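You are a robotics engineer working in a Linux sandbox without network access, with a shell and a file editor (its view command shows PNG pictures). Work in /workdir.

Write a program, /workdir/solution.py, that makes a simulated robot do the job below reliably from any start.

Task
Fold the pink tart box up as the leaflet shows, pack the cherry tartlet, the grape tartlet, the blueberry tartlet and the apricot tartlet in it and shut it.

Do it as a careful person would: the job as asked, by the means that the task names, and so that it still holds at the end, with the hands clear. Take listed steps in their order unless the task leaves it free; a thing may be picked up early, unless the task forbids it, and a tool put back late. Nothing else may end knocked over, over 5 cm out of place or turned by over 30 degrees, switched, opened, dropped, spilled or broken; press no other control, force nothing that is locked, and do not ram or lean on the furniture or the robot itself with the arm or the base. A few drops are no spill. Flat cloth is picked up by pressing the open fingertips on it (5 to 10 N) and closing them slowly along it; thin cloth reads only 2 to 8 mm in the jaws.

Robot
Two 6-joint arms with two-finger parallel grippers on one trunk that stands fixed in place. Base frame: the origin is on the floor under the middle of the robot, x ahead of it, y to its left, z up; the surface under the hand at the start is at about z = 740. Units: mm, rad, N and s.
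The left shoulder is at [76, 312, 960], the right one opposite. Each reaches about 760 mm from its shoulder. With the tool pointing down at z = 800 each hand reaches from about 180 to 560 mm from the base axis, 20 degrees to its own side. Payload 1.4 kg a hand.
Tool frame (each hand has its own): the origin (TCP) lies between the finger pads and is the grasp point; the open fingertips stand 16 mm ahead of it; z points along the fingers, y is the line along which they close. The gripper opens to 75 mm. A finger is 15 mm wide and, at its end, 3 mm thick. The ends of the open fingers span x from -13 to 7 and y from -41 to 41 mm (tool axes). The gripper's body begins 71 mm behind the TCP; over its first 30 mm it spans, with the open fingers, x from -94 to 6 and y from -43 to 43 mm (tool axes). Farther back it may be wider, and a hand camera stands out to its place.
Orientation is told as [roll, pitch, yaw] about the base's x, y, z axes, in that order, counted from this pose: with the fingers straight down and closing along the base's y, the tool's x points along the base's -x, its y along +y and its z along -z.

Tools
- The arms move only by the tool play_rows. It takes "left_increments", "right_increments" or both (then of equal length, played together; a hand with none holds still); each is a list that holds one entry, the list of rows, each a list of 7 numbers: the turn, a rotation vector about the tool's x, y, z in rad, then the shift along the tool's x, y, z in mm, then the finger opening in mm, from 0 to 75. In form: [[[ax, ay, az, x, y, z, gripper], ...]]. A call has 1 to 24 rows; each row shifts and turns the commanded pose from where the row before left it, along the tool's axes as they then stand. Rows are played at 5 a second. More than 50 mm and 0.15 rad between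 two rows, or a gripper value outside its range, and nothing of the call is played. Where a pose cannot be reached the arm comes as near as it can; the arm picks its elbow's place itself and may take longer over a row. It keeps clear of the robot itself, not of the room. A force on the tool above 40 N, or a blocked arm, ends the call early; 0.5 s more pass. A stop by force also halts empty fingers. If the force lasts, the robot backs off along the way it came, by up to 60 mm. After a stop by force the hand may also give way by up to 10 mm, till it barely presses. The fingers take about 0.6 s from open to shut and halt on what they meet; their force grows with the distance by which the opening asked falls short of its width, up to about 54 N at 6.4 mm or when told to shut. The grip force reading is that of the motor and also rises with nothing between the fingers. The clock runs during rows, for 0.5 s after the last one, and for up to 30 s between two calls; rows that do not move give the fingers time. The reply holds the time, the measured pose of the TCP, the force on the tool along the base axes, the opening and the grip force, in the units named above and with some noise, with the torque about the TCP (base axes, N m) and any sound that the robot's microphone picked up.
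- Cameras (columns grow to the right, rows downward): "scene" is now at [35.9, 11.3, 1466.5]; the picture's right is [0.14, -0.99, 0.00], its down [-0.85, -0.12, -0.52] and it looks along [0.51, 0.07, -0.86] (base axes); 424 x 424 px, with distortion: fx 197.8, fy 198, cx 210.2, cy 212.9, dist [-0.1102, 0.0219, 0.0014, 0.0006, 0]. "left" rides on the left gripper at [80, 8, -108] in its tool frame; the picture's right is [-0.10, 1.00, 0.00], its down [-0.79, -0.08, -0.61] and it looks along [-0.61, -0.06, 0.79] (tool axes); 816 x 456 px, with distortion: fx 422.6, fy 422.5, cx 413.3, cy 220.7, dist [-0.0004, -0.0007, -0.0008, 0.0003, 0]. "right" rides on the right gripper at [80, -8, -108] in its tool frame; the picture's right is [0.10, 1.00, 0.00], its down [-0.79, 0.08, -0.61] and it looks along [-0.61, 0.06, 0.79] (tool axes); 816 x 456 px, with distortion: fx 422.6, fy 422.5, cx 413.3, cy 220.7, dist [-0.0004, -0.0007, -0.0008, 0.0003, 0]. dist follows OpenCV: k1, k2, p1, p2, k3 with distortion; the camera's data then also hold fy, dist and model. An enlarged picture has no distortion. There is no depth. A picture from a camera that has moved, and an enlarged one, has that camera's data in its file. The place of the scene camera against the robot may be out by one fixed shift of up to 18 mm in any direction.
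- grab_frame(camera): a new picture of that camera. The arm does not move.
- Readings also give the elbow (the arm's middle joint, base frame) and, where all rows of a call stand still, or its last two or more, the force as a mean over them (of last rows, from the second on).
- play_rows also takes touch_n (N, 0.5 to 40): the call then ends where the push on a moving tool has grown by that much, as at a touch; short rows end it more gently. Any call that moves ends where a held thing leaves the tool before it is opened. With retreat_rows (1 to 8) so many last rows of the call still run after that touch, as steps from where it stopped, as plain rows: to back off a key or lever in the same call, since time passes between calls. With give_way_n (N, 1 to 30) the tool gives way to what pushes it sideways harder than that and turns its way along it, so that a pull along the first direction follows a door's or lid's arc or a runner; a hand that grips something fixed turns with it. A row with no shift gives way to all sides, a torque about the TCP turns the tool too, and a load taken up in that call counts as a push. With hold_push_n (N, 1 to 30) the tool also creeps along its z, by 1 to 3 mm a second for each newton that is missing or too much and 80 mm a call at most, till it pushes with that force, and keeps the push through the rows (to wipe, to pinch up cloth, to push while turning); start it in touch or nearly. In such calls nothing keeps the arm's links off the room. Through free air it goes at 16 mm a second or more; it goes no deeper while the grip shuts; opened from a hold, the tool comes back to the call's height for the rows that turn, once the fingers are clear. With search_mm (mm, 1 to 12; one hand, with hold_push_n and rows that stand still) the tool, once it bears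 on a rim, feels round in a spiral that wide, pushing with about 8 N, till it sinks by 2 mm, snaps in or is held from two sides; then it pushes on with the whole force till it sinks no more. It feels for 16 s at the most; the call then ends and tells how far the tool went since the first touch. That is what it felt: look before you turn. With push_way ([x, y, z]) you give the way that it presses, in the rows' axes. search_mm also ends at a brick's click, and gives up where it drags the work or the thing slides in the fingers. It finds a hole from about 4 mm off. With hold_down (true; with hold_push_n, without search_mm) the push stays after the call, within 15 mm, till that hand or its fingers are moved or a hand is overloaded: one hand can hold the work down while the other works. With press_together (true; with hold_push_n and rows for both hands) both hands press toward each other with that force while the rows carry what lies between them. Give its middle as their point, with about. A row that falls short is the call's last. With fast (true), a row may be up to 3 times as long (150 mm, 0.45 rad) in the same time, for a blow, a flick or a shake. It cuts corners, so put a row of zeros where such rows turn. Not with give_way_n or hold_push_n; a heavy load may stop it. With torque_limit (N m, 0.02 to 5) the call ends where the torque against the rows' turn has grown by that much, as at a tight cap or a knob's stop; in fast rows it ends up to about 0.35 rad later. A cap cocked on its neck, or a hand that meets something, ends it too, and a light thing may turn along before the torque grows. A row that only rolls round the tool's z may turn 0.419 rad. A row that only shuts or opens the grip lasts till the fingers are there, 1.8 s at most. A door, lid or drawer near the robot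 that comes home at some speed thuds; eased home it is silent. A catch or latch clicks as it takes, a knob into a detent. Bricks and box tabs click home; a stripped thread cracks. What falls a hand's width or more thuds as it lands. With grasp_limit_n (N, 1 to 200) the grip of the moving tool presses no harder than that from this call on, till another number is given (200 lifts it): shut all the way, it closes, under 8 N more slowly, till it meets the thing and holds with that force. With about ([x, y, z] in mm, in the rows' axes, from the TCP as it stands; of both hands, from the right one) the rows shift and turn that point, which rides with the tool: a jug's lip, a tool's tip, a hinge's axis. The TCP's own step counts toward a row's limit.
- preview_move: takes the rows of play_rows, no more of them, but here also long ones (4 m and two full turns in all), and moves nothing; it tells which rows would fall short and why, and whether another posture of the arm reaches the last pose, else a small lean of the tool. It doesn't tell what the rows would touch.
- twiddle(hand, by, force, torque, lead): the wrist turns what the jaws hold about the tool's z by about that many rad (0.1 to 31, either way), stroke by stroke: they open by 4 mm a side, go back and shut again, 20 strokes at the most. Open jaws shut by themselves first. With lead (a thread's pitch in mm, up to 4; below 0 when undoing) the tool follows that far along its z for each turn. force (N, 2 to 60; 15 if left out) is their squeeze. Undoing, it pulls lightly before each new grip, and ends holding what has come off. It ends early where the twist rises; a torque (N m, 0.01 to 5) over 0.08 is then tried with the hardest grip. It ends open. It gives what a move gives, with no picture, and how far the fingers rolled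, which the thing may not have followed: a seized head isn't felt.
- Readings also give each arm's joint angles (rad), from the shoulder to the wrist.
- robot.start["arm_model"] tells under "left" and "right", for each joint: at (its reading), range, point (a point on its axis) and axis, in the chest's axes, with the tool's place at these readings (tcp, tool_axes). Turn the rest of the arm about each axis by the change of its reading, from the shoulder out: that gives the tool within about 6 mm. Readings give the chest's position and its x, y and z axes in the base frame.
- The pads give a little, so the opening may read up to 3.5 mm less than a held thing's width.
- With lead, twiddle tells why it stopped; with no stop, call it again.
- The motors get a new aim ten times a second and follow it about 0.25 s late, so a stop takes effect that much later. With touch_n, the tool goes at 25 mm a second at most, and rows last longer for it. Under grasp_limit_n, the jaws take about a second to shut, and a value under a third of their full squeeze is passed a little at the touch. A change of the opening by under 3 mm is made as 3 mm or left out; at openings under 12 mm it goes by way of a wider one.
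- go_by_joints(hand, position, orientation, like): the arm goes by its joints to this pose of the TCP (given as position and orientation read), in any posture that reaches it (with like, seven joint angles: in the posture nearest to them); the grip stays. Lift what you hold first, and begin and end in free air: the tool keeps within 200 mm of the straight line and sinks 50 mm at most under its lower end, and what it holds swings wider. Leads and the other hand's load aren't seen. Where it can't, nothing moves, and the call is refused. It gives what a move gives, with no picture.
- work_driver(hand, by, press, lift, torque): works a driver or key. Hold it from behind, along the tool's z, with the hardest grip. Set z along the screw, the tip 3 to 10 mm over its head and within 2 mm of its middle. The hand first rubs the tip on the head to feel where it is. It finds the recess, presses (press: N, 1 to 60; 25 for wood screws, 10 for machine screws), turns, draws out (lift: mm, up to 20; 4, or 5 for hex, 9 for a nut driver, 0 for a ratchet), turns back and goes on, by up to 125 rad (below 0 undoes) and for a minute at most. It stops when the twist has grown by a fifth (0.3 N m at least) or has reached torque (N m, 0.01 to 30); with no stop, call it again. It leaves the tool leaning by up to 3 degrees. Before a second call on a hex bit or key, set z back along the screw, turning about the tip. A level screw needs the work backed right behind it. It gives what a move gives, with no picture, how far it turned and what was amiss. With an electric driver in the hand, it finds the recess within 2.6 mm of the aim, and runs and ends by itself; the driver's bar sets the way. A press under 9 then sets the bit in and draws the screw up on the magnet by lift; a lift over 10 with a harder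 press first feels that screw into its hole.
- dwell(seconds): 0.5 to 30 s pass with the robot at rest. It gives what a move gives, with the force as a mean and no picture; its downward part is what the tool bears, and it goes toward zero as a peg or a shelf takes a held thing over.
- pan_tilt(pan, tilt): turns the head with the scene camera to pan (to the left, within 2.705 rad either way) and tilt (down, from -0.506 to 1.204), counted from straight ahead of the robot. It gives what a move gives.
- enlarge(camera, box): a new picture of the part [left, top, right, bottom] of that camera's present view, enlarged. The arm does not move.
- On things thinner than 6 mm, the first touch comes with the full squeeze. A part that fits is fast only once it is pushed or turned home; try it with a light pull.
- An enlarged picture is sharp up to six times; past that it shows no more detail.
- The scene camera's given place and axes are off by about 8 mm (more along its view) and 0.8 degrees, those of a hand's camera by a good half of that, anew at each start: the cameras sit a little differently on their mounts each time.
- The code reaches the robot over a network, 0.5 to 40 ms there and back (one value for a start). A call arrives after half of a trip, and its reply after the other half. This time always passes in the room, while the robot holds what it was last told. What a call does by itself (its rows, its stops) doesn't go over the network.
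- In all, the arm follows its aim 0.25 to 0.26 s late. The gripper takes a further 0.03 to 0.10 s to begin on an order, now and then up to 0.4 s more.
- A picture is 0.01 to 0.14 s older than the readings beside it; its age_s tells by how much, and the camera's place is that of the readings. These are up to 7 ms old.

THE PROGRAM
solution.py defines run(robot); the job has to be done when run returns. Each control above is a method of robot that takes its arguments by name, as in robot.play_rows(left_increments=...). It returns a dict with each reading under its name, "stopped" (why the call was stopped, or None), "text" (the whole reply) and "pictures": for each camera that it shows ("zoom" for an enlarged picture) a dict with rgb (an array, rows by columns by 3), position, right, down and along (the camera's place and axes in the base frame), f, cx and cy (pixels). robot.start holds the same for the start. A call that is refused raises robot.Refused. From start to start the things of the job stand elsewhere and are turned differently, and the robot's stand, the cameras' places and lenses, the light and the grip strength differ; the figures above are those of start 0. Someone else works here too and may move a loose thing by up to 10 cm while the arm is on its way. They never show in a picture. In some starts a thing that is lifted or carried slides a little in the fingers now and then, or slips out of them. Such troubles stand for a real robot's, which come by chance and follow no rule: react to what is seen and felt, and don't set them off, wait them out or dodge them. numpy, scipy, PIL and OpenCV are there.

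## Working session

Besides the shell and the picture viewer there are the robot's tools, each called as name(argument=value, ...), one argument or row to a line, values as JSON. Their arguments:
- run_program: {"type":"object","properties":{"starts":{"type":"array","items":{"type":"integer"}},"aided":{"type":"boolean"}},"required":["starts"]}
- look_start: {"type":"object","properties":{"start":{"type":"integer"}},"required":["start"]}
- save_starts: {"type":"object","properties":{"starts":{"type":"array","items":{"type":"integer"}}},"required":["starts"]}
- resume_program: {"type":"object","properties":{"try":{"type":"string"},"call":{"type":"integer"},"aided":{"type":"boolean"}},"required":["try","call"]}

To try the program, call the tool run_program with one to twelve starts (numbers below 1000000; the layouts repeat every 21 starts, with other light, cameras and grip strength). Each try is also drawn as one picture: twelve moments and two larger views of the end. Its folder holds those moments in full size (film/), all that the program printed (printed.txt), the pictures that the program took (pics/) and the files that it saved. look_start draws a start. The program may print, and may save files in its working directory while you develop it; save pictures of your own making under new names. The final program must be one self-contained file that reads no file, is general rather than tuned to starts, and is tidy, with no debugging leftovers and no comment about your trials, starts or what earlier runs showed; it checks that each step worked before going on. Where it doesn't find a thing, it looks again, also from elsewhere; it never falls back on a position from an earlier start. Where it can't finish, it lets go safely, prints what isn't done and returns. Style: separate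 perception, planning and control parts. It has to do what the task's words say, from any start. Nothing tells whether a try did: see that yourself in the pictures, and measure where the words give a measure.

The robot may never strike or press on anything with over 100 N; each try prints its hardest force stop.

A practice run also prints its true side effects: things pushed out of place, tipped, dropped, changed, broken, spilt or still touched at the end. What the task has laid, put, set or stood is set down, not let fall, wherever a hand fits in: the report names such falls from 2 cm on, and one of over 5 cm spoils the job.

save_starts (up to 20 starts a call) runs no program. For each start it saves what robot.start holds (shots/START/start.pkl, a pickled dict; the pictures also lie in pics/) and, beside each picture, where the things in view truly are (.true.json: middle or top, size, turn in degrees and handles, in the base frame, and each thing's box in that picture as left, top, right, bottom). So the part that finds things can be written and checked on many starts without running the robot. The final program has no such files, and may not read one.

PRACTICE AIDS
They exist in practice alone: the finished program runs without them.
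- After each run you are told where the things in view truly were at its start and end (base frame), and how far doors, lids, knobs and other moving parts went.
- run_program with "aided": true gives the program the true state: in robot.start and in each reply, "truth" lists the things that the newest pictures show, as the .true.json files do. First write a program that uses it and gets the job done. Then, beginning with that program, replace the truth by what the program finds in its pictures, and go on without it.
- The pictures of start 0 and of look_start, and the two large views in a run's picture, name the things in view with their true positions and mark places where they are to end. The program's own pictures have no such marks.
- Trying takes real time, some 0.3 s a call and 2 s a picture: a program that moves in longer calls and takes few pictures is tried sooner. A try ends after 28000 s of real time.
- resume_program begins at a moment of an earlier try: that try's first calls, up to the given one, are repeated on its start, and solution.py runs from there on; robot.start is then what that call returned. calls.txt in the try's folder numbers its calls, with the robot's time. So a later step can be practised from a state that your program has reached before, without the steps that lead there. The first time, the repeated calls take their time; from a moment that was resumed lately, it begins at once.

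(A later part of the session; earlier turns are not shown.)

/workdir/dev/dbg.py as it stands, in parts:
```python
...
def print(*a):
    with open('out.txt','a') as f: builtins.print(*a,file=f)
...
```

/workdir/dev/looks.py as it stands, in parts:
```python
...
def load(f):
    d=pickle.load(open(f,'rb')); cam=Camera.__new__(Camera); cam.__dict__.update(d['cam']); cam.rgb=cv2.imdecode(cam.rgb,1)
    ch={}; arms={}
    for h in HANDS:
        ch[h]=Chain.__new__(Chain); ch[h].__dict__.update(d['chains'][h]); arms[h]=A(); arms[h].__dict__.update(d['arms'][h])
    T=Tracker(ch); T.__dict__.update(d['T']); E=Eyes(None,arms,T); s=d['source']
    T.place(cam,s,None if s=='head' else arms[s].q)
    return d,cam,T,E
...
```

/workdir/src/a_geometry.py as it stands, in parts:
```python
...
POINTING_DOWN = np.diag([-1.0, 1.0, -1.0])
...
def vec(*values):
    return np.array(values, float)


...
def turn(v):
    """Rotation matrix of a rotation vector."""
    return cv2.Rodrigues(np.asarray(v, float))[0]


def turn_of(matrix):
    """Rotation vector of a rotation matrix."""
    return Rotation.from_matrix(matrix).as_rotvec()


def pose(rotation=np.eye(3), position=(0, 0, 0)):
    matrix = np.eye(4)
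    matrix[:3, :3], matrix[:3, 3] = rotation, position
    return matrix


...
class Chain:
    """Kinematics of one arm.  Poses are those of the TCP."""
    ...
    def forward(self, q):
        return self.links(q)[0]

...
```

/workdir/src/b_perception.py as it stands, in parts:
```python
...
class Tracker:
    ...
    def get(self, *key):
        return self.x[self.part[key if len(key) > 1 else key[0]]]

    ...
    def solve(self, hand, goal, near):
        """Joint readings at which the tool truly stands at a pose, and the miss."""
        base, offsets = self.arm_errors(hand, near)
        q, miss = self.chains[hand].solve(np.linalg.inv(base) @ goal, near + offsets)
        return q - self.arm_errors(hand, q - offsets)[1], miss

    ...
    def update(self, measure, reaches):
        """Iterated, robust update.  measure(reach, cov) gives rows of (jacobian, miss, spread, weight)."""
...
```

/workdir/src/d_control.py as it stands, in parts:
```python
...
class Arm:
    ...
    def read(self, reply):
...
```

View /workdir/tmp/a.png

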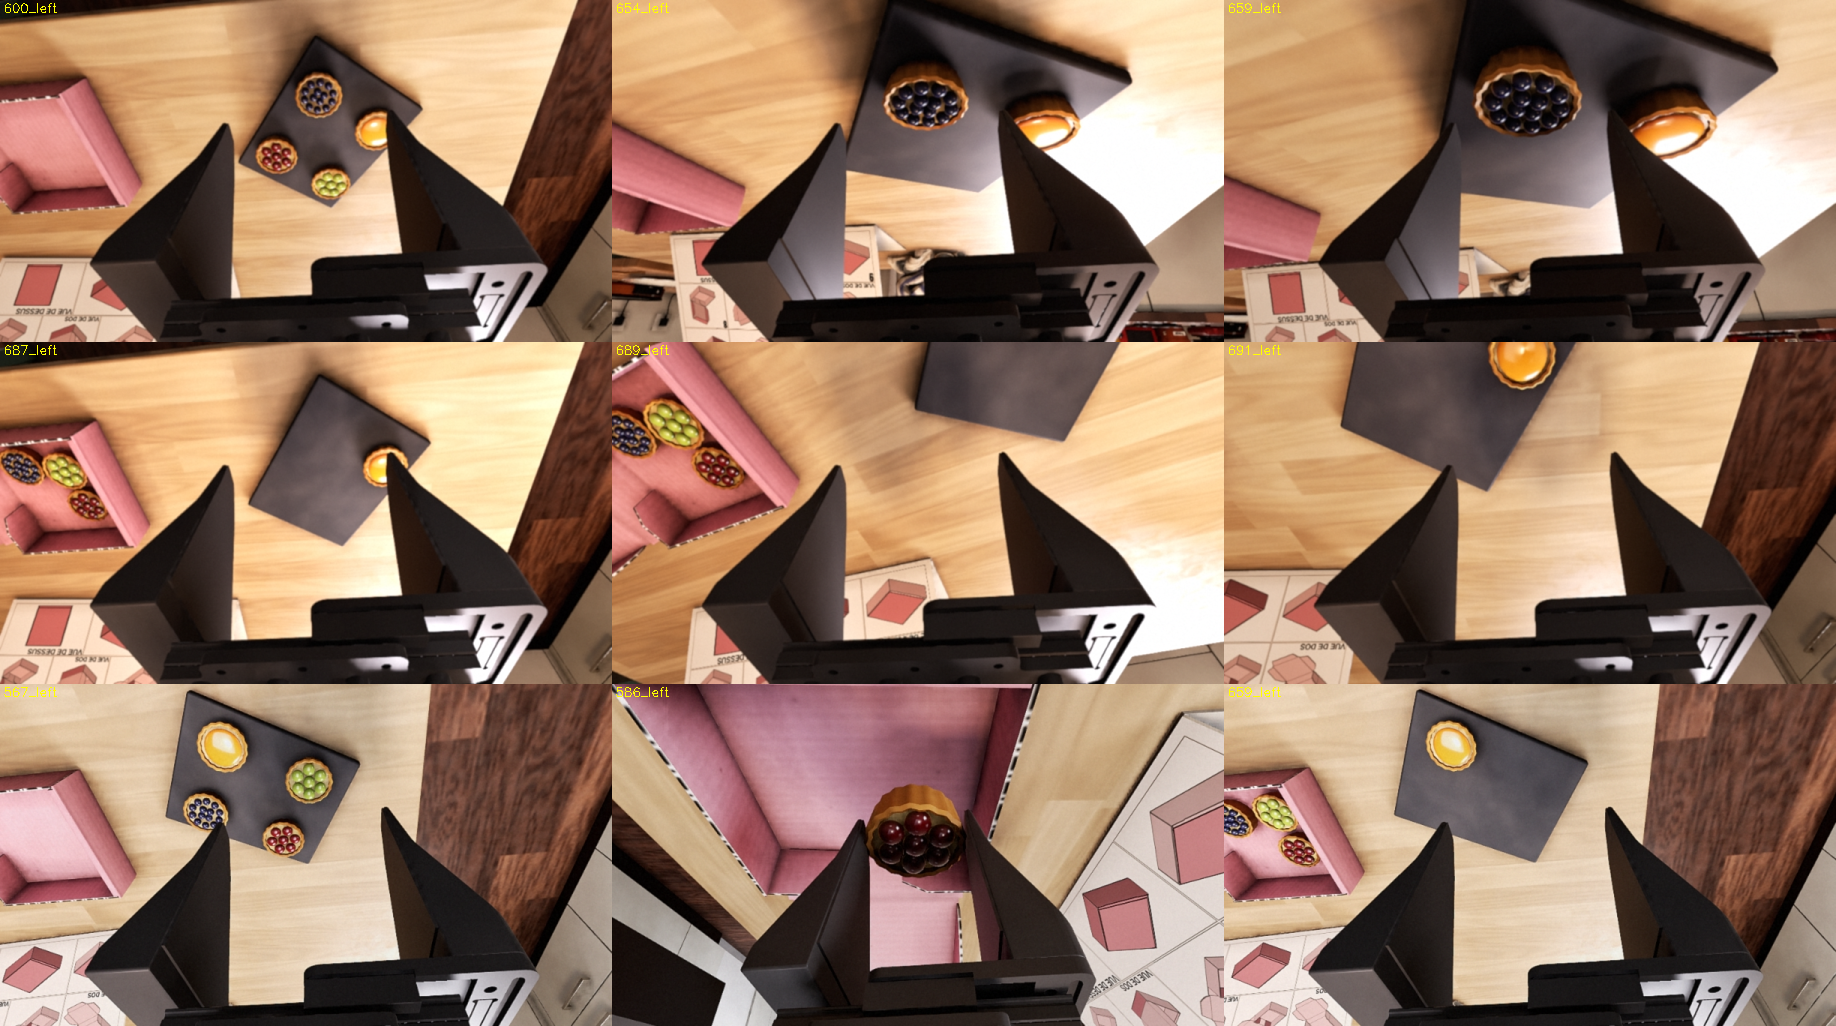

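```bash
cd /workdir && cat dev/dbg.py; python3 - <<'E'
import pickle
L=pickle.load(open('runs/078_start30/log.pkl','rb'))
print(type(L),len(L)); x=L[600]; print(type(x), x.keys() if isinstance(x,dict) else [type(i) for i in x])
E
```

```text
# ---- development only ----
import pickle, time, os, builtins, sys, traceback
def print(*a):
    with open('out.txt','a') as f: builtins.print(*a,file=f)
TN={'near side':'right side','far side':'left side','near front ear':'right front ear','far front ear':'left front ear','near back ear':'right back ear','far back ear':'left back ear','front':'front wall','rim':'wall top','inner':'inner wall','back':'back wall','lid':'lid','flap':'lid flap','near wing':'right lid wing','far wing':'left lid wing'}
def ab(n): return ''.join(w[0] for w in n.split()).upper() if ' ' in n else n
class Log:
    def __init__(s,robot):
        s.r=robot; s.log=[]; s.start=robot.start; s.Refused=robot.Refused; s.truth={}; s.clock=0; s.n=0; s.take(robot.start); s.said={}; s.verbose=False; s.last={}
    def take(s,r):
        s.now={t['name']:t for t in r.get('truth') or []}; s.truth.update(s.now); s.clock=r.get('clock',s.clock); s.last=r
    def __getattr__(s,n):
        f=getattr(s.r,n)
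        def g(**k):
            r=f(**k); s.take(r); s.n+=1
            s.log.append((n,k,{a:b for a,b in r.items() if a not in('pictures','text')}))
            for w in r.get('text','').split('\n'):
                if len(w)<300 and re.search('sound|heard|click|thud|microphone',w): print('   SOUND',s.n,w,[a for a in r if re.search('sound|hear|click|micro',a)])
            return r
        return g
    def tart(s,k):
        t=s.truth.get(k+' tartlet'); b=s.truth.get('pink tart box')
        if not t: return ''
        return f"{t['centre']} inbox{(vec(*t['centre'])-[*b['centre'][:2],740])@turn(EZ*np.radians(b['yaw']-180))} tilt{t['tilt']}"+('' if k+' tartlet' in s.now else ' (old)')
    def ang(s,k):
        t=s.truth.get('pink tart box '+TN[k]); return t['now'] if t else np.nan
    def tr(s,full=False):
        """what changed in the truth"""
        b=s.now.get('pink tart box'); o=''
        if b:
            t=f"({b['centre'][0]:.0f},{b['centre'][1]:.0f},{b['centre'][2]-740:.0f})y{(b['yaw']%360)-180:.0f}"+(f"t{b['tilt']}" if b['tilt'] else '')
            if full or t!=s.said.get('box'): o=t+' '
            s.said['box']=t
        for k,v in TN.items():
            t=s.now.get('pink tart box '+v)
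            if t and (abs(t['now']-s.said.get(k,0))>0.9 or full and abs(t['now'])>1): o+=f"{ab(k)}={t['now']:.0f} "; s.said[k]=t['now']
        return o
def overlay(T,cam,name):
    im=np.ascontiguousarray(cam.rgb.copy()); f=T.last_fit
    for p,ok in zip(f['pixels'],f['fits']): cv2.circle(im,tuple(np.round(p).astype(int)),1,(0,255,0) if ok else (0,0,255),-1)
    cv2.imwrite(name+'.jpg',im[...,::-1],[cv2.IMWRITE_JPEG_QUALITY,88])
def caller():
    for f in traceback.extract_stack()[::-1]:
        if f.name not in ('caller','play','move','follow','fit','look','look_from_head','check_mount','dplay','dfit'): return f.name
def state_of(J):
    return dict(T={k:v for k,v in J.tracker.__dict__.items() if k not in('chains','see_fingers')},arms={h:{k:v for k,v in a.__dict__.items() if k!='chain'} for h,a in J.arms.items()},clicks=J.motion.clicks,wide=J.eyes.wide and J.eyes.wide.__dict__,
                chains={h:a.chain.__dict__ for h,a in J.arms.items()},job={k:v for k,v in J.__dict__.items() if k not in('motion','arms','tracker','eyes','R') and not callable(v)})
def restore(J,s):
    J.tracker.__dict__.update(s['T']); J.__dict__.update(s['job']); J.motion.clicks=s.get('clicks',0)
    for h,a in J.arms.items(): a.__dict__.update(s['arms'][h]); a.chain.__dict__.update(s['chains'][h])
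    J.eyes.wide=Camera.__new__(Camera); J.eyes.wide.__dict__.update(s['wide'])
def mark(J,tag=''):
    R=J.R; pickle.dump(dict(state_of(J),n=R.n,truth=R.truth,clock=R.clock),open(f'cp{R.n}.pkl','wb')); print(f'== CP {R.n} t={R.clock:.0f} {tag} | {R.tr(True)}')
def resumed(J):
    """load the checkpoint that belongs to this moment"""
    import glob
    R=J.R
    if R.clock<1: return None
    for f in sorted(glob.glob('/workdir/runs/*/cp*.pkl'),reverse=True):
        s=pickle.load(open(f,'rb'))
        if abs(s['clock']-R.clock)<1.5 and abs(s['arms']['right']['opening']-R.start['right_opening'])<2 and np.abs(np.array(R.start['right_joint angles'])[Chain.USED]-s['arms']['right']['motors']).max()<0.012:
            restore(J,s); R.n=s['n']; R.truth={**s['truth'],**R.truth}; print('resumed',f); return s['n']
    raise SystemExit('no checkpoint '+str((R.clock,R.start['right_opening'],R.start['right_joint angles'])))
def instrument(J,R):
    J.R=R; M,E,T=J.motion,J.eyes,J.tracker; play,fit=M.play,E.fit; dry=type(R.r).__name__=='Fake'
    def dplay(tracks,free=False,**k):
        if dry: [R.r.low(T.links(h,q)[0],op,min(M.arms[h].chain.margin(q),q[2]-0.3)) for h in tracks for q,_,op in tracks[h]]
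        try: play(tracks,free,**k)
        finally:
            t=R.tr()
            if (not free and R.verbose) or ('=' in t):
                o=f'#{R.n} {caller()}'
                for h in tracks:
                    a=M.arms[h]; Bi=np.linalg.inv(T.box()); to=Bi@M.tool(h); w=a.opening
                    tips=sorted((apply(to,TIP+s*EY*w/2) for s in (1,-1)),key=lambda p:np.linalg.norm(p[:2]-[0,-100]))
                    f=lambda v:'['+' '.join(f'{x:.0f}' for x in v)+']'
                    o+=f" {h[0]}"+(f(tips[0])+f(tips[1]) if w>8 else f(apply(to,TIP)))+f" e{f(apply(to,TIP)-apply(Bi@M.aim(h),TIP))} F{f(a.force)} g{w:.0f}/{R.last.get(h+'_grip_force',0):.0f}"
                print(o,'|',t)
    def dfit(cam,source,scans=()):
        K=[k for s in scans for k in s[0]]
        if dry:
            for k in K*(source!='head'): T.expect(k,DRY(k,T.angles()[k]),0.01)
            return 1
        pickle.dump(dict(state_of(J),cam=dict(cam.__dict__,rgb=cv2.imencode('.png',cam.rgb)[1]),source=source,scans=scans,truth={k:R.ang(k) for k in TN},box=R.truth.get('pink tart box')),open(f'look{R.n:04d}.pkl','wb'))
        r=fit(cam,source,scans); overlay(T,cam,f'o{R.n:04d}_{source}'); b=T.get('box'); tb=R.truth.get('pink tart box'); sh=E.last_share
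        if tb and sh[0]>0.85 and sh[1]>60: J.gauge=b[[0,1,5]]-vec(*tb['centre'][:2],np.radians(tb['yaw']%360-180))
        bad=' '.join(f'{ab(k)}={np.degrees(v):.0f}/{R.ang(k):.0f}'+'!'*bool(abs(np.degrees(v)-R.ang(k))>6) for k,v in T.angles().items() if k in K or abs(np.degrees(v)-R.ang(k))>4)
        e=f"err({b[0]-tb['centre'][0]:.0f},{b[1]-tb['centre'][1]:.0f},{np.degrees(b[5])-(tb['yaw']%360-180):.0f})" if tb else f'est({b[0]:.0f},{b[1]:.0f},{np.degrees(b[5]):.0f})'
        print(f'  look#{R.n} {source[0]} {sh[0]:.2f} {sh[1]}{"c"*(sh[2]-1)} {e} {bad}'+(' score' if scans else ''))
        return r
    st=E.see_tartlets
    def dst(middle,span,with_box=False):
        if dry: return {k:getattr(J,'put',{}).get(k,vec(*R.truth[k+' tartlet']['centre'][:2],771)) for k in TARTLETS}
        f=st(middle,span,with_box)
        print(f'  tarts#{R.n}',*(f"{k[0]}{p.round().astype(int)}e{(p-R.truth.get(k+' tartlet',dict(centre=p))['centre']-9*EZ).round().astype(int)}" for k,p in f.items()))
        return f
    E.see_tartlets=dst
    if dry:
        sd=J.set_down_tartlet
        def dsd(kind,place,*a):
            J.put={**getattr(J,'put',{}),kind:apply(T.box(),(*place,22))}; sd(kind,place,*a)
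        J.set_down_tartlet=dsd
    M.play,E.fit=dplay,dfit
    if dry: T.see_fingers=lambda *a: 1
def DRY(k,a): return 0.7 if k=='front' else min(1.62,a*2+0.25)
def run(robot):
    np.set_printoptions(precision=2,suppress=True,linewidth=200)
    R=Log(robot); J=Job(R); instrument(J,R)
    try: exp(J,resumed(J))
    except Failed as e:
        print('FAILED',e,[f.name+':'+str(f.lineno) for f in traceback.extract_tb(e.__traceback__)][1:]); 
        if type(robot).__name__=='Fake': raise
    finally: pickle.dump(R.log,open('log.pkl','wb')); print('END',R.n,R.clock,R.tr(True))
<class 'list'> 685
<class 'tuple'> [<class 'str'>, <class 'dict'>, <class 'dict'>]
```

```bash
cd /workdir && cat dev/e.py; cat src/a_geometry.py | sed -n '/^class Chain/,$p'; python3 - <<'E'
import pickle,numpy as np
np.set_printoptions(precision=3,suppress=True,linewidth=220)
L=pickle.load(open('runs/078_start30/log.pkl','rb'))
print(L[599][2].keys())
for n in list(range(597,619)):
    c,k,r=L[n-1]
    rows=k.get('left_increments')
    s=''
    if rows: 
        a=np.array(rows[0]); s=f"rows{len(a)} sum{a[:,:6].sum(0).round(2)} g{a[-1,6]}"
    print(n,c,s,np.array(r.get('left_position',[0])).round(1),np.array(r.get('left_joint angles',[0])),np.array(r.get('left_contact_force',[0])).round(0),r.get('clock'))
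E
```

```text
def exp(J,n):
    tasks=J.tasks()
    for k in range(getattr(J,'stage',0),len(tasks)):
        J.R.verbose=k>0; J.carry_out(*tasks[k]); J.stage=k+1; mark(J,tasks[k][0])
        if k==STOP: raise Failed('stop')
STOP=99
class Chain:
    """Kinematics of one arm.  Poses are those of the TCP."""

    USED = [0, 1, 3, 4, 5, 6]

    def __init__(self, start, hand):
        model = start["arm_model"][hand]
        chest = vec(*start["chest position"])
        self.zero = vec(*model["at"])[self.USED]
        self.low, self.high = np.array(model["range"])[self.USED].T
        self.points = np.array(model["point"])[self.USED] + chest
        self.axes = unit(np.array(model["axis"])[self.USED])
        self.tool = pose(axes(model["tool_axes"][2], model["tool_axes"][0]), model["tcp"] + chest)

    def links(self, q):
        """The tool's pose, and a point and the direction of each joint's axis."""
        moved, points, directions = np.eye(4), np.empty((6, 3)), np.empty((6, 3))
        for j in range(6):
            points[j], directions[j] = apply(moved, self.points[j]), moved[:3, :3] @ self.axes[j]
            moved = moved @ turn_about(self.points[j], self.axes[j] * (q[j] - self.zero[j]))
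        return moved @ self.tool, points, directions

    def forward(self, q):
        return self.links(q)[0]

    def solve(self, goal, q):
        """Joint angles near q for a pose, and what is left of the miss (about mm)."""
        q = np.array(q, float)
        for _ in range(40):
            tool, points, directions = self.links(q)
            miss = np.r_[(goal[:3, 3] - tool[:3, 3]) / 200, turn_of(goal[:3, :3] @ tool[:3, :3].T)]
            if np.abs(miss).max() < 5e-5:
                break
            jacobian = np.vstack([cross(directions, tool[:3, 3] - points).T / 200, directions.T])
            step = np.linalg.solve(jacobian.T @ jacobian + 1e-4 * np.eye(6), jacobian.T @ miss)
            q = q + step * min(1.0, 0.4 / np.abs(step).max())
        return q, 200 * np.linalg.norm(miss)

    def guess(self, goal):
        """A posture from which solve finds the usual, elbow-up solution."""
        dx, dy = goal[:2, 3] - self.points[0, :2]
        return vec(np.arctan2(dy, dx) * self.axes[0, 2], 0.8, 1.3, 0.6, 1.57, 0.0)

    def margin(self, q):
        """How far the nearest joint is from its end."""
        return min((q - self.low).min(), (self.high - q).min())

    def torques(self, q, force, point=TIP, moment=(0, 0, 0)):
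        """Joint torques (N m) that make a point of the tool push with a force, and twist with a moment."""
        tool, points, directions = self.links(q)
        return cross(directions, apply(tool, point) - points) @ force / 1000 + directions @ moment
dict_keys(['stopped', 'clock', 'left_position', 'left_orientation', 'left_contact_force', 'left_wrist_torque', 'left_opening', 'left_grip_force', 'left_joint angles', 'left_elbow', 'right_position', 'right_orientation', 'right_contact_force', 'right_wrist_torque', 'right_opening', 'right_grip_force', 'right_joint angles', 'right_elbow', "left joints allow a turn about the tool's z of", 'chest position', 'chest axes', 'head pan, tilt', 'truth'])
597 grab_frame  [0] [0] [0] None
598 play_rows rows17 sum[ -0.11  -0.38  -0.36 174.5  306.2  -91.27] g75.0 [305.3 252.1 821.8] [ 0.131 -0.087  0.     2.616  0.171  1.463 -0.054] [ 4. -1. -1.] 991.0
599 grab_frame  [0] [0] [0] None
600 play_rows rows6 sum[ -0.     0.    -0.   -20.79   4.18  59.05] g72.0 [346.9 244.7 779.2] [ 0.134  0.222  0.     2.527 -0.058  1.459 -0.052] [-3.  1.  1.] 992.7
601 play_rows rows1 sum[ -0.06   0.03   0.01  -2.33  -5.54 -20.09] g72.0 [347.  238.4 795.5] [ 0.185  0.161  0.     2.503  0.028  1.517 -0.031] [ 0. -0. -2.] 993.5
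602 play_rows rows1 sum[-0.02  0.03 -0.01  5.08  1.81 -4.33] g72.0 [337.4 243.7 794.8] [ 0.187  0.161  0.     2.489  0.096  1.546 -0.01 ] [-0.  0. -2.] 994.2
603 grab_frame  [0] [0] [0] None
604 play_rows rows3 sum[ 0.05 -0.03 -0.01 26.44  2.31 44.32] g72.0 [355.2 245.5 768.4] [ 0.162  0.267  0.     2.564 -0.195  1.525 -0.024] [-4. -1. 17.] 995.3
605 play_rows rows1 sum[ -0.01   0.08   0.01   8.79  -5.97 -14.46] g72.0 [352.5 242.2 769.6] [ 0.176  0.264  0.     2.548 -0.155  1.531 -0.026] [2. 1. 2.] 996.0
606 play_rows rows1 sum[ -0.01   0.07   0.    14.37  -2.14 -12.14] g72.0 [328.8 243.5 769.8] [ 0.187  0.236  0.     2.545 -0.028  1.531 -0.026] [ 3. -1.  1.] 996.8
607 play_rows rows3 sum[0. 0. 0. 0. 0. 0.] g58.0 [325.  244.5 769.5] [ 0.188  0.232  0.     2.546 -0.01   1.538 -0.021] [3. 1. 2.] 998.1
608 play_rows rows7 sum[0. 0. 0. 0. 0. 0.] g0.0 [322.8 244.7 769.3] [ 0.19   0.23   0.     2.545  0.002  1.538 -0.016] [1. 1. 1.] 1000.4
609 play_rows rows7 sum[0. 0. 0. 0. 0. 0.] g0.0 [322.4 244.7 769.3] [ 0.19   0.23   0.     2.545  0.003  1.538 -0.016] [1. 0. 1.] 1002.3
610 play_rows rows24 sum[   0.6    -0.1     1.26 -278.52 -194.24   75.23] g0.0 [ 349.4 -100.9  835.2] [ 0.897  0.749  0.     1.391  0.625  1.271 -0.632] [-4.  4. -0.] 1007.6
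611 play_rows rows3 sum[  0.05  -0.02   0.16 -47.3   12.06  20.6 ] g0.0 [ 354.7 -153.3  838.1] [ 0.946  0.941  0.     1.035  0.792  1.236 -0.749] [-5.  7. -0.] 1008.8
612 grab_frame  [0] [0] [0] None
613 play_rows rows4 sum[ 0.   -0.01 -0.   19.07 -2.06 44.56] g0.0 [ 353.5 -155.2  794.8] [ 0.948  1.002  0.     1.094  0.677  1.232 -0.752] [1. 1. 1.] 1010.2
614 play_rows rows1 sum[ 0.01  0.06 -0.03  1.35  0.94  1.82] g0.0 [ 353.2 -160.   787.4] [ 0.958  1.075  0.     0.976  0.761  1.246 -0.747] [-5.  6.  1.] 1010.9
615 play_rows rows1 sum[ 0.    0.02 -0.01 -0.63 -0.49 -5.96] g0.0 [ 352.  -156.6  792.9] [ 0.958  1.08   0.     0.935  0.819  1.255 -0.737] [-4.  7. -0.] 1011.6
616 play_rows rows1 sum[-0.01 -0.01 -0.02  6.44 12.36 -2.95] g0.0 [ 358.4 -153.8  793.8] [ 0.946  1.089  0.     0.915  0.834  1.257 -0.733] [-3.  2.  0.] 1012.3
617 play_rows rows4 sum[-0.03 -0.05  0.03 11.15 -4.24 24.54] g0.0 [ 351.8 -145.   768. ] [ 0.946  1.079  0.     1.04   0.73   1.257 -0.733] [-5.  5.  0.] 1013.4
618 play_rows rows8 sum[ -0.02  -0.02   0.01 -37.57   4.56 -86.3 ] g66.8 [ 356.2 -146.4  844.1] [ 0.941  1.016  0.     0.853  0.977  1.253 -0.737] [ 1. -2. -1.] 1015.5
```

```bash
cd /workdir && cat > dev/strain.py <<'E'
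import sys,pickle,glob,numpy as np
src=''.join(open(f).read() for f in sorted(glob.glob('/workdir/src/[a-z]_*.py'))); exec(src)
np.set_printoptions(precision=0,suppress=True,linewidth=220)
def series(run,hand,cp=None):
    L=pickle.load(open(run+'/log.pkl','rb')); cps=sorted(glob.glob(run+'/cp*.pkl'),key=lambda f:int(f.split('cp')[-1][:-4]))
    s=pickle.load(open(cps[0] if cp is None else f'{run}/cp{cp}.pkl','rb')); ch=Chain.__new__(Chain); ch.__dict__.update(s['chains'][hand]); a=s['arms'][hand]
    cmd=a['command'].copy(); P=ch.forward(cmd); prev=a['motors']; out=[]
    for n in range(s['n']+1,len(L)+1):
        c,k,r=L[n-1]
        if hand+'_position' not in r: continue
        rot=Rotation.from_euler('xyz',r[hand+'_orientation']).as_matrix()@POINTING_DOWN
        m=ch.solve(pose(rot,r[hand+'_position']),vec(*r[hand+'_joint angles'])[Chain.USED])[0]
        rows=k.get(hand+'_increments'); dc=np.zeros(6); last=np.zeros(6)
        if c=='go_by_joints' and k['hand']==hand: cmd=np.array(k['like'])[Chain.USED]; P=ch.forward(cmd)
        if rows:
            c0=cmd
            for w in rows[0]:
                P=P@pose(turn(vec(*w[:3])),w[3:6]); c1=cmd; cmd=ch.solve(P,cmd)[0]; last=cmd-c1
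            dc=cmd-c0
        if r['stopped']: cmd=m; P=ch.forward(m)
        if rows: out.append(dict(n=n,q=m,strain=cmd-m,moved=m-prev,dc=dc,last=last,rows=len(rows[0]),F=r[hand+'_contact_force'],grip=r[hand+'_opening']))
        prev=m
    return out,a
if __name__=='__main__':
    out,a=series(sys.argv[1],sys.argv[2],sys.argv[3]); print('ahead',a['ahead']*1000,'astern',a['astern']*1000)
    f=lambda v:' '.join(f'{x:4.0f}' for x in v)
    for o in out:
        if np.abs(o['dc']).max()>0 and o['n']<int(sys.argv[4]): print(o['n'],f"r{o['rows']:2d}",'q',' '.join(f'{x:5.2f}' for x in o['q'][1:4]),'| moved',f(o['moved']*1000),'| strain',f(o['strain']*1000))
E
python3 dev/strain.py runs/078_start30 left 516 620; python3 dev/strain.py runs/078_start25 left 496 575
```

```text
ahead [ 6. 21. 11. 10. 15. 16.] astern [ -4. -13. -20. -18. -16. -11.]
545 r 9 q -0.03  1.82  1.39 | moved  810  137 -257  259   54  808 | strain    9   19  -27   15   11   15
547 r10 q  0.36  1.98  0.54 | moved   88  392  159 -843    8 -242 | strain   17   23   10  -21   10   -1
549 r 5 q  0.51  1.91  0.44 | moved   -5  146  -65 -100    1   -1 | strain   -1   25  -20   -8   -1   -4
550 r 1 q  0.52  1.91  0.45 | moved    5    7    1    9  -17    5 | strain   11   21   12   16  -11   20
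551 r 1 q  0.52  1.91  0.47 | moved    3    1    2   15   10   11 | strain   12   20   10    6   15   13
553 r 3 q  0.57  1.95  0.36 | moved    0   56   35 -108   10    2 | strain    2   23   -2  -10    4    3
554 r 1 q  0.57  1.94  0.36 | moved   -2   -1   -5   -1  -17  -11 | strain    4   26  -29   24  -13  -12
558 r 2 q  0.57  1.93  0.37 | moved   -3   -2   -3    8   -0   -1 | strain    4  -18  -21   17  -10   -6
560 r 2 q  0.57  1.93  0.39 | moved    1   -2   -2    7   -1   -1 | strain    2  -22  -21   11   -8   -5
562 r20 q  1.20  0.51  1.18 | moved  523  632 -1417  789 -132 -565 | strain    4    3   26   12  -13  -15
564 r 4 q  1.21  0.73  1.01 | moved    3   11  217 -166   -3   -5 | strain    6   -6    2  -15  -11   -7
565 r 1 q  1.21  0.67  1.05 | moved    0   -4  -61   37   21   -0 | strain    6  -39   31  -19    3   -7
566 r 1 q  1.20  0.71  1.03 | moved   -6  -13   46  -20  -13   -2 | strain   -6  -51   39  -32  -19   -4
567 r 1 q  1.18  0.73  1.01 | moved   -1  -14   17  -15   -6    1 | strain   -5  -50   30  -30  -12   -6
568 r 4 q  1.19  0.78  0.94 | moved    2   11   50  -78   -2    1 | strain   -5   39   -5   -7   -9    0
569 r 1 q  1.20  0.77  0.94 | moved    0    6  -12    9    5   -0 | strain   -6   52  -23   12   20    0
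570 r 1 q  1.21  0.76  0.95 | moved   -1    8  -10    4    8    3 | strain   -7   58  -15    8   17   -3
572 r 7 q  0.98  0.96  0.93 | moved  -31 -226  201  -12  -19  -30 | strain    7   80 -175  121    7    2
574 r13 q  0.68  1.57  0.77 | moved -712 -296  611 -168  120  585 | strain   24  -38  -45   81   57   43
576 r 4 q  0.78  1.51  0.71 | moved  -10  103  -62  -59    0  -17 | strain   18    7  -53   66   49   15
577 r 1 q  0.78  1.51  0.74 | moved   15   -5   -5   38   25    4 | strain   33  -25  -79  115   66   40
578 r 1 q  0.77  1.48  0.80 | moved   16  -12  -23   57   17   21 | strain   31  -25  -82  108   65   44
580 r 3 q  0.81  1.54  0.66 | moved   -0   44   57 -141  -17    6 | strain   14   19  -21   44   32   23
581 r 1 q  0.81  1.54  0.66 | moved    0   -3   -0    3    1    0 | strain   22  -15  -53  108   48   30
582 r 1 q  0.81  1.54  0.73 | moved    1   -2   -5   66    8    1 | strain   29  -15  -80  105   56   36
586 r24 q  0.97  0.98  1.04 | moved  794  160 -545  294   13  291 | strain   10  148 -256  181   22   24
588 r 4 q  1.04  1.02  0.93 | moved    4   71   41 -111  -18    4 | strain   14  112 -169  128    2   21
589 r 1 q  1.11  0.90  1.02 | moved    7   76 -121   92   10   -0 | strain   13  128 -229  186   25   27
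590 r 1 q  1.11  0.88  1.07 | moved    2   -3  -15   47   17    6 | strain   11  146 -273  196   19   26
591 r 1 q  1.12  0.84  1.08 | moved   -0    5  -43   17  -23    4 | strain   11  159 -275  190   -4   23
592 r 4 q  1.09  1.02  0.90 | moved   -1  -26  178 -188  -10    3 | strain    6   90 -133   95    7    9
593 r 1 q  1.13  0.93  0.94 | moved   -0   44  -87   48    8  -17 | strain    6  117 -187  159   34   -2
594 r 1 q  1.15  0.90  0.99 | moved    1   17  -31   50   25    3 | strain    5  127 -211  174   28   24
596 r 7 q  0.96  1.01  1.04 | moved   -6 -188  114   37   -3    0 | strain   13   87 -202  159    8   24
598 r17 q -0.09  2.62  0.17 | moved -778 -1052 1610 -864 -101 -334 | strain   51  -49  -55  104   56   29
600 r 6 q  0.22  2.53 -0.06 | moved    4  310  -88 -231   -4   -0 | strain   44  -43  -59  116   59   28
601 r 1 q  0.16  2.50  0.03 | moved   50  -61  -27   88   56   23 | strain   49  -50  -70  165   82   45
602 r 1 q  0.16  2.49  0.10 | moved    3   -3  -12   67   31   20 | strain   51  -54  -70  148   74   43
604 r 3 q  0.27  2.56 -0.20 | moved  -27  109   73 -292  -23  -16 | strain   32  -18   -9  129   29   26
605 r 1 q  0.26  2.55 -0.16 | moved   15   -5  -14   39    5    1 | strain   46  -56  -28  240   38   39
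606 r 1 q  0.23  2.55 -0.03 | moved   11  -29   -2  127    0   -1 | strain   49  -64  -32  224   48   52
610 r24 q  0.75  1.39  0.63 | moved  707  517 -1155  623 -264 -613 | strain   15   86 -140  129    1   -5
611 r 3 q  0.94  1.04  0.79 | moved   49  191 -355  166  -36 -119 | strain   12  133 -227  169    2   -3
613 r 4 q  1.00  1.09  0.68 | moved    3   62   58 -113   -4   -3 | strain   15  109 -164  117    2   10
614 r 1 q  1.07  0.98  0.76 | moved   10   71 -117   81   15    6 | strain   13  126 -222  175   22   25
615 r 1 q  1.08  0.94  0.82 | moved    0    5  -37   56    9   11 | strain   12  137 -243  177   21   23
616 r 1 q  1.09  0.91  0.83 | moved  -13   11  -26   19    0    3 | strain   -0  138 -238  161   21   20
617 r 4 q  1.08  1.04  0.73 | moved    0  -10  124 -103   -1   -1 | strain    0    0    0    0    0    0
618 r 8 q  1.01  0.86  0.98 | moved   -6  -65 -182  243   -2   -2 | strain   -6  -40    8   11   -0  -12
ahead [ 4. 21.  7. 13. 14. 12.] astern [ -6. -16. -19. -16. -17. -14.]
513 r 9 q  0.01  1.78  1.42 | moved  798  145 -262  260   46  792 | strain    6   10  -19   16   10   19
515 r10 q  0.36  2.01  0.56 | moved   73  343  228 -869   11 -225 | strain    4   20   -0   -8    8  -11
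517 r 4 q  0.50  1.96  0.46 | moved  -11  141  -49  -95   -0   -4 | strain   -5   20  -30   -2    4   -9
518 r 1 q  0.50  1.94  0.47 | moved    7    3  -21    8  -12    7 | strain    6   18  -19   21  -16   15
519 r 1 q  0.50  1.96  0.47 | moved   -1   -2   18    5   -3    0 | strain    6  -20   -1   24  -13   15
521 r 3 q  0.56  1.97  0.39 | moved   -5   65   12  -87   -3    1 | strain   -3   18    7  -13  -10    5
522 r 1 q  0.57  1.97  0.38 | moved   -0    3   -2   -4   12    0 | strain   -3   15    9   -9   13    5
523 r 1 q  0.56  1.97  0.39 | moved   -0   -2    1    8    1   -0 | strain   -3  -22   12   14   12    6
527 r 2 q  0.56  1.97  0.40 | moved    1   -1    1    3    1    1 | strain   -3  -25   -8   16    9    2
529 r 2 q  0.56  1.96  0.41 | moved   -1   -4  -10    7   -2   -2 | strain   -3  -27  -15   15    9    3
531 r21 q  1.24  0.45  1.25 | moved  555  685 -1511  843 -155 -588 | strain    2    8   10   12  -12  -15
533 r 4 q  1.22  0.68  1.06 | moved    3  -19  231 -188   -2   11 | strain    4   -6   -3  -10  -11   12
534 r 1 q  1.23  0.67  1.07 | moved   -0    3  -11    6    9    3 | strain    5  -31  -17   15   15    9
535 r 1 q  1.22  0.68  1.07 | moved    0   -3    4    3    3   -9 | strain    4  -42    4   12   12  -13
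536 r 1 q  1.21  0.66  1.08 | moved    0   -9  -13    5    4   -2 | strain    4  -45   -9    7    7  -11
537 r 4 q  1.24  0.72  1.00 | moved    2   22   55  -81    3    1 | strain    3   21    9  -14    4  -10
538 r 1 q  1.24  0.72  0.99 | moved   -0    0    2   -6   -6   -2 | strain    3   23   14  -13  -24   -8
539 r 1 q  1.23  0.73  0.98 | moved    0   -2    7   -6   -1    0 | strain    3   27   12   -7  -30   -8
541 r 7 q  1.10  0.74  1.11 | moved  -23 -141   26  122    0  -11 | strain   -8  -20   -1   -6   -8  -15
543 r15 q  0.24  2.14  0.70 | moved -594 -860 1397 -412  160  597 | strain   -6  -23   11  -15   13   16
545 r 4 q  0.37  2.16  0.55 | moved   -4  132   22 -148    2    3 | strain   -6    8    9  -11   10  -14
546 r 1 q  0.36  2.17  0.56 | moved   -3  -10    8    3   -1  -11 | strain   -3  -23    4   18   10  -11
547 r 1 q  0.36  2.16  0.57 | moved    9   -4  -13   10    2   -1 | strain    6  -25  -12   13    9  -10
550 r 5 q  0.44  1.90  0.74 | moved   93   76 -253  174   -3   13 | strain    6   19  -22   22    1    7
552 r 4 q  0.52  1.92  0.64 | moved    1   85   19 -102    0    2 | strain    6   21   -3   -6    2   11
553 r 1 q  0.52  1.92  0.65 | moved    1    2   -3    6    0    2 | strain    6   19  -27   21    2   10
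554 r 1 q  0.52  1.90  0.66 | moved   -0   -1  -15   12   -0   -0 | strain    6  -20  -19   15    2   10
556 r 3 q  0.59  1.94  0.56 | moved   -1   65   38 -100    0   -0 | strain    3   16    0   -8   -2    1
557 r 1 q  0.59  1.94  0.56 | moved   -0   -1   -1    1  -11  -12 | strain    3  -22  -25   25  -13   -9
558 r 1 q  0.59  1.92  0.57 | moved    0    0  -14   13    9    2 | strain    3  -28  -17   21   13   20
562 r 2 q  0.58  1.92  0.58 | moved   -0    1   -2    5    0    1 | strain    5  -25  -11   12    8   11
564 r 2 q  0.58  1.92  0.59 | moved   -1   -1    1    7    0   -1 | strain    5  -29  -15   13    8   11
566 r21 q  1.14  0.66  1.27 | moved  595  562 -1265  682   23  422 | strain    4   22  -24   32   11   13
568 r 4 q  1.15  0.80  1.13 | moved    1    9  142 -141    0    3 | strain    4   33  -17   -2    8   10
569 r 4 q  1.18  0.82  1.07 | moved   -0   30   23  -57   -1   -0 | strain    5   30   -1  -10    9   11
570 r 1 q  1.18  0.82  1.07 | moved    1    3   -5    3    2    1 | strain    4   39  -20  -13    7   10
571 r 1 q  1.19  0.80  1.09 | moved    0    9  -15   11   -7   -8 | strain    4   40   -5  -24  -19  -13
573 r 7 q  1.12  0.73  1.25 | moved   -1  -91  -72  178   -1    6 | strain    8  -31    6   17   -5   14
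```

```bash
cd /workdir && python3 - <<'E'
import pickle,numpy as np
np.set_printoptions(precision=3,suppress=True,linewidth=220)
L=pickle.load(open('runs/078_start30/log.pkl','rb'))
base=set(L[599][2].keys())
for n in list(range(562,576)):
    c,k,r=L[n-1]
    rows=k.get('left_increments')
    print(n,c,{a:b for a,b in k.items() if 'incr' not in a},{a:r[a] for a in r if a not in base},r.get('stopped'),r.get('left_position'),r.get('left_orientation'),r.get('left_opening'),r.get('clock'))
    if rows and n>=568: print(np.array(rows[0]))
E
```

```text
562 play_rows {} {} None [421.0, -103.4, 835.5] [-0.005, -0.302, -1.433] 47.5 943.0
563 grab_frame {'camera': 'left'} {'taken': ''} None None None None None
564 play_rows {} {} None [409.7, -93.5, 774.6] [-0.042, -0.253, -1.431] 47.5 944.4
565 play_rows {} {} None [417.7, -97.3, 792.5] [-0.008, -0.265, -1.436] 45.4 945.8
566 play_rows {} {} None [415.2, -92.9, 787.3] [-0.026, -0.262, -1.43] 44.3 946.5
567 play_rows {} {} None [415.8, -94.6, 790.3] [-0.024, -0.276, -1.43] 44.3 947.2
568 play_rows {} {} None [417.0, -97.8, 772.6] [-0.016, -0.291, -1.433] 44.3 948.6
[[ 0.008  0.011 -0.006  5.173  0.194 16.878  0.   ]
 [ 0.02   0.031 -0.008 12.875 -3.822 22.05   0.   ]
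 [-0.     0.    -0.001  1.648 -0.115  5.514  0.   ]
 [ 0.004  0.007 -0.002  3.174 -1.208  5.229  0.   ]]
569 play_rows {} {} None [417.4, -97.3, 772.3] [-0.014, -0.285, -1.433] 44.3 949.3
[[-0.019  0.034 -0.003  5.651  3.605  1.265  0.   ]]
570 play_rows {} {} None [418.9, -96.4, 770.8] [-0.009, -0.279, -1.429] 44.3 950.0
[[ 0.001  0.013 -0.004  4.644  0.728  5.422  0.   ]]
571 play_rows {'grasp_limit_n': 3.5} {'left_mean force': [1.93, -2.33, 0.27], 'left hand out of reach, approached as far as the arm can': "row 1 (row 1: the arm can't take that pose from this posture; short by 0.0 mm and 0.052 rad)", 'right_mean force': [1.95, -1.02, 0.56]} None [418.6, -97.2, 772.1] [-0.009, -0.283, -1.431] 58.3 951.3
[[ 0.  0.  0.  0.  0.  0. 58.]
 [ 0.  0.  0.  0.  0.  0. 58.]
 [ 0.  0.  0.  0.  0.  0. 58.]
 [ 0.  0.  0.  0.  0.  0. 58.]]
572 play_rows {'grasp_limit_n': 200} {} None [417.3, -75.2, 831.8] [0.007, -0.323, -1.438] 74.9 953.3
[[ -0.016  -0.035   0.007 -13.872   1.937 -29.268  58.   ]
 [ -0.009  -0.014   0.004  -6.285   1.53  -14.43   58.   ]
 [  0.001   0.      0.001  -1.509  -0.151  -6.33   58.   ]
 [  0.009   0.012  -0.001   1.392  -2.197  -6.884  58.   ]
 [  0.003   0.002   0.003  -2.859  -0.849 -14.714  58.   ]
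 [ -0.028  -0.046   0.019 -14.419   7.243 -12.959  58.   ]
 [  0.027   0.011  -0.012  16.739  -5.975  -6.42   75.   ]]
573 grab_frame {'camera': 'left'} {'taken': ''} None None None None None
574 play_rows {} {} None [456.9, 256.0, 813.0] [-0.061, -0.122, -0.115] 74.9 957.8
[[-0.029  0.013 -0.098 15.779 13.4   -5.489 75.   ]
 [-0.029  0.013 -0.098 14.455 15.03  -4.88  75.   ]
 [-0.027  0.017 -0.133 27.293 26.002 -8.488 75.   ]
 [-0.026  0.016 -0.129 25.08  25.923 -7.408 75.   ]
 [-0.025  0.015 -0.124 22.92  25.627 -6.377 75.   ]
 [-0.024  0.013 -0.12  20.823 25.112 -5.403 75.   ]
 [-0.022  0.012 -0.115 18.793 24.376 -4.491 75.   ]
 [-0.021  0.011 -0.109 16.83  23.409 -3.647 75.   ]
 [-0.019  0.01  -0.102 14.928 22.186 -2.878 75.   ]
 [-0.018  0.009 -0.094 13.067 20.653 -2.189 75.   ]
 [-0.016  0.009 -0.084 11.208 18.697 -1.587 75.   ]
 [-0.013  0.008 -0.069  9.322 16.011 -1.096 75.   ]
 [-0.006  0.008 -0.039  6.751 10.977 -0.703 75.   ]]
575 grab_frame {'camera': 'left'} {'taken': ''} None None None None None
```

```bash
cd /workdir && python3 - <<'E'
import pickle,numpy as np,glob
np.set_printoptions(precision=3,suppress=True,linewidth=220)
tot=0
for f in sorted(glob.glob('runs/*/log.pkl')):
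    try: L=pickle.load(open(f,'rb'))
    except Exception as e: continue
    tot+=len(L)
    for n,(c,k,r) in enumerate(L,1):
        for a in r:
            if 'as far as' in a and 'body' not in r[a]:
                h=a.split()[0]; rows=k.get(h+'_increments'); z=rows is not None and not np.array(rows[0])[:,:6].any()
                print(f.split('/')[1],n,c,h,'ZERO' if z else '',r[a][:120],np.array(r[h+'_joint angles']).round(2),k.get('grasp_limit_n'))
print(tot)
E
```

```text
Traceback (most recent call last):
  File "<stdin>", line 8, in <module>
ValueError: too many values to unpack (expected 3)
```

```bash
cd /workdir && python3 - <<'E'
import pickle,numpy as np,glob
np.set_printoptions(precision=3,suppress=True,linewidth=220)
tot=0
for f in sorted(glob.glob('runs/*/log.pkl')):
    try: L=pickle.load(open(f,'rb'))
    except Exception as e: continue
    if not L or len(L[0])!=3: continue
    tot+=len(L)
    for n,(c,k,r) in enumerate(L,1):
        for a in r:
            if 'as far as' in a and 'body' not in r[a]:
                h=a.split()[0]; rows=k.get(h+'_increments'); z=rows is not None and not np.array(rows[0])[:,:6].any()
                print(f.split('/')[1],n,c,h,'ZERO' if z else '',r[a][:120],np.array(r[h+'_joint angles']).round(2),k.get('grasp_limit_n'))
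print(tot)
E
```

```text
010_start6 50 play_rows right  row 3 (row 3: the arm would meet the other arm; short by 4.0 mm and 0.0 rad) [ 0.73  0.47  0.    2.06  0.51  1.66 -0.91] None
015_start7 24 play_rows left  row 15 (row 15: the arm would meet the other arm; short by 7.0 mm and 0.07 rad) [ 0.68  0.69  0.    1.78 -0.11  1.25 -0.89] None
045_start12 1 play_rows left  row 11 (row 11: the arm would meet the other arm; short by 11.0 mm and 0.017 rad) [0.74 0.86 0.   1.46 0.2  1.34 0.97] None
066_start5 268 play_rows right ZERO row 1 (row 1: the arm can't take that pose from this posture; short by 0.0 mm and 0.052 rad) [-0.1   0.91  0.    1.44  0.97  1.19  1.45] 200
078_start30 571 play_rows left ZERO row 1 (row 1: the arm can't take that pose from this posture; short by 0.0 mm and 0.052 rad) [ 0.83  1.2   0.    0.76  0.95  1.4  -0.58] 3.5
20986
```

```bash
cd /workdir && cat > tmp/off.py <<'E'
import sys; sys.argv=['x']; exec(open('dev/strain.py').read().split("if __name__")[0])
np.set_printoptions(precision=3,suppress=True,linewidth=220)
def show(run,hand,cp,lo,hi):
    out,a=series(run,hand,cp); s=pickle.load(open(f'{run}/cp{cp}.pkl','rb')); ch=Chain.__new__(Chain); ch.__dict__.update(s['chains'][hand])
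    for o in out:
        if lo<=o['n']<=hi:
            M=ch.forward(o['q']); C=ch.forward(o['q']+o['strain'])
            print(o['n'],M[:3,3].round(0),'cmd-meas',(C-M)[:3,3].round(0),'rot',turn_of(C[:3,:3]@M[:3,:3].T).round(3))
show('runs/078_start30','left',516,560,612)
E
python3 tmp/off.py; ls runs/066_start5/cp*; grep -n "#26[0-9]\|#27[0-9]" runs/066_start5/out.txt | cut -c1-160
```

```text
560 [415. 180. 778.] cmd-meas [ 8. -5. 12.] rot [-0.015 -0.028 -0.009]
561 [415. 180. 778.] cmd-meas [ 8. -5. 12.] rot [-0.015 -0.028 -0.009]
562 [ 421. -103.  835.] cmd-meas [-9.  4. -9.] rot [ 0.022  0.033 -0.02 ]
564 [410. -93. 775.] cmd-meas [-1. -6.  3.] rot [-0.021 -0.006 -0.015]
565 [418. -97. 793.] cmd-meas [ 0. -4. 12.] rot [-0.017 -0.022 -0.011]
566 [415. -93. 787.] cmd-meas [ 4. -4. 16.] rot [-0.045 -0.018 -0.003]
567 [416. -95. 790.] cmd-meas [ 6. -5. 18.] rot [-0.044 -0.026 -0.003]
568 [417. -98. 773.] cmd-meas [ -2.   4. -18.] rot [0.014 0.025 0.003]
569 [417. -97. 772.] cmd-meas [  0.   9. -21.] rot [0.043 0.013 0.01 ]
570 [419. -96. 771.] cmd-meas [ -1.  11. -26.] rot [0.049 0.021 0.008]
571 [419. -97. 772.] cmd-meas [ -1.  12. -27.] rot [0.053 0.022 0.01 ]
572 [417. -75. 832.] cmd-meas [ 3. -7.  5.] rot [ 0.024  0.014 -0.003]
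574 [457. 256. 813.] cmd-meas [ 1. -2. 25.] rot [ 0.051 -0.006  0.025]
576 [477. 259. 785.] cmd-meas [ 1. -0.  9.] rot [0.049 0.016 0.003]
577 [471. 257. 789.] cmd-meas [ 3. -5. 29.] rot [0.062 0.005 0.014]
578 [466. 253. 799.] cmd-meas [ 5. -4. 30.] rot [ 0.061 -0.007  0.019]
580 [472. 250. 768.] cmd-meas [-7. -1. -3.] rot [0.034 0.04  0.012]
581 [472. 250. 769.] cmd-meas [-4. -2. 19.] rot [0.049 0.034 0.014]
582 [458. 252. 772.] cmd-meas [ 5. -5. 24.] rot [0.055 0.003 0.011]
583 [459. 252. 775.] cmd-meas [ 4. -4. 22.] rot [0.052 0.002 0.011]
584 [459. 252. 775.] cmd-meas [ 4. -4. 21.] rot [0.052 0.002 0.011]
585 [459. 252. 775.] cmd-meas [ 4. -4. 21.] rot [0.052 0.002 0.011]
586 [348. -89. 833.] cmd-meas [ 1. -5. -6.] rot [0.068 0.029 0.016]
588 [347. -96. 790.] cmd-meas [ -6.  -4. -12.] rot [0.057 0.044 0.007]
589 [345. -97. 784.] cmd-meas [-5.  1. -4.] rot [0.082 0.033 0.015]
590 [342. -91. 789.] cmd-meas [-1. -3. -2.] rot [0.065 0.027 0.016]
591 [344. -99. 797.] cmd-meas [-5. -4. -8.] rot [0.056 0.049 0.011]
592 [341. -98. 766.] cmd-meas [ -1.  -2. -10.] rot [0.045 0.027 0.004]
593 [ 347. -102.  766.] cmd-meas [ -2.   7. -10.] rot [ 0.091  0.027 -0.005]
594 [346. -95. 766.] cmd-meas [-2.  5. -8.] rot [0.088 0.033 0.02 ]
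595 [347. -95. 766.] cmd-meas [-3.  5. -9.] rot [0.084 0.035 0.018]
596 [342. -84. 827.] cmd-meas [-2. -7. 10.] rot [0.039 0.023 0.012]
598 [305. 252. 822.] cmd-meas [ 2. -5. 19.] rot [ 0.038 -0.004 -0.001]
600 [347. 245. 779.] cmd-meas [ 5. -5. 17.] rot [0.043 0.008 0.006]
601 [347. 238. 796.] cmd-meas [-3. -2. 20.] rot [0.064 0.033 0.026]
602 [337. 244. 795.] cmd-meas [ 1. -5. 23.] rot [0.056 0.012 0.017]
604 [355. 246. 768.] cmd-meas [-24.  -2.  -2.] rot [0.032 0.098 0.004]
605 [352. 242. 770.] cmd-meas [-35.  -1.   7.] rot [0.051 0.151 0.005]
606 [329. 244. 770.] cmd-meas [-29.  -1.  13.] rot [0.055 0.12  0.016]
607 [325. 245. 770.] cmd-meas [-26.  -2.  14.] rot [0.046 0.105 0.01 ]
608 [323. 245. 769.] cmd-meas [-23.  -2.  14.] rot [0.046 0.096 0.006]
609 [322. 245. 769.] cmd-meas [-23.  -2.  14.] rot [0.047 0.094 0.008]
610 [ 349. -101.  835.] cmd-meas [-4. -6. -7.] rot [ 0.059  0.043 -0.019]
611 [ 355. -153.  838.] cmd-meas [ -3.  -6. -10.] rot [ 0.062  0.041 -0.014]
runs/066_start5/cp112.pkl
runs/066_start5/cp241.pkl
runs/066_start5/cp37.pkl
206:#260 turn_ear l[45 67 27] e[0 1 -2] F[-5 6 2] g0/40 | FFE=123 
207:#261 turn_ear l[49 59 29] e[0 0 0] F[-5 6 1] g0/40 | FFE=138 
208:#262 turn_ear l[56 51 30] e[1 -0 1] F[-5 7 2] g0/40 | (384,-191,1)y1 FFE=154 
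209:#264 turn_ear l[46 97 80] e[2 -2 1] F[0 -1 -2] g0/40 | FFE=88 
210:  look#266 l 0.74 20 err(13,3,1) FFE=89/88 score
211:#267 leave_side r[80 -41 31] e[-0 4 16] F[-1 -1 6] g2/30 | 
212:#269 leave_side r[66 -48 91][107 -49 88] e[6 -4 4] F[0 1 -2] g40/0 | (383,-191,2)y1 FS=60 
213:#271 grip_side r[-63 -41 21][-113 -41 20] e[-6 4 5] F[-0 -0 1] g50/0 | 
214:#275 travel l[-135 93 72] e[-0 -0 0] F[0 -1 2] g0/41 | (388,-188,2)y3 NS=85 NBE=-4 
215:  look#276 l 0.63 80 err(10,5,0) 
216:#277 turn_ear l[-132 90 37] e[0 0 0] F[1 0 2] g0/40 | 
```

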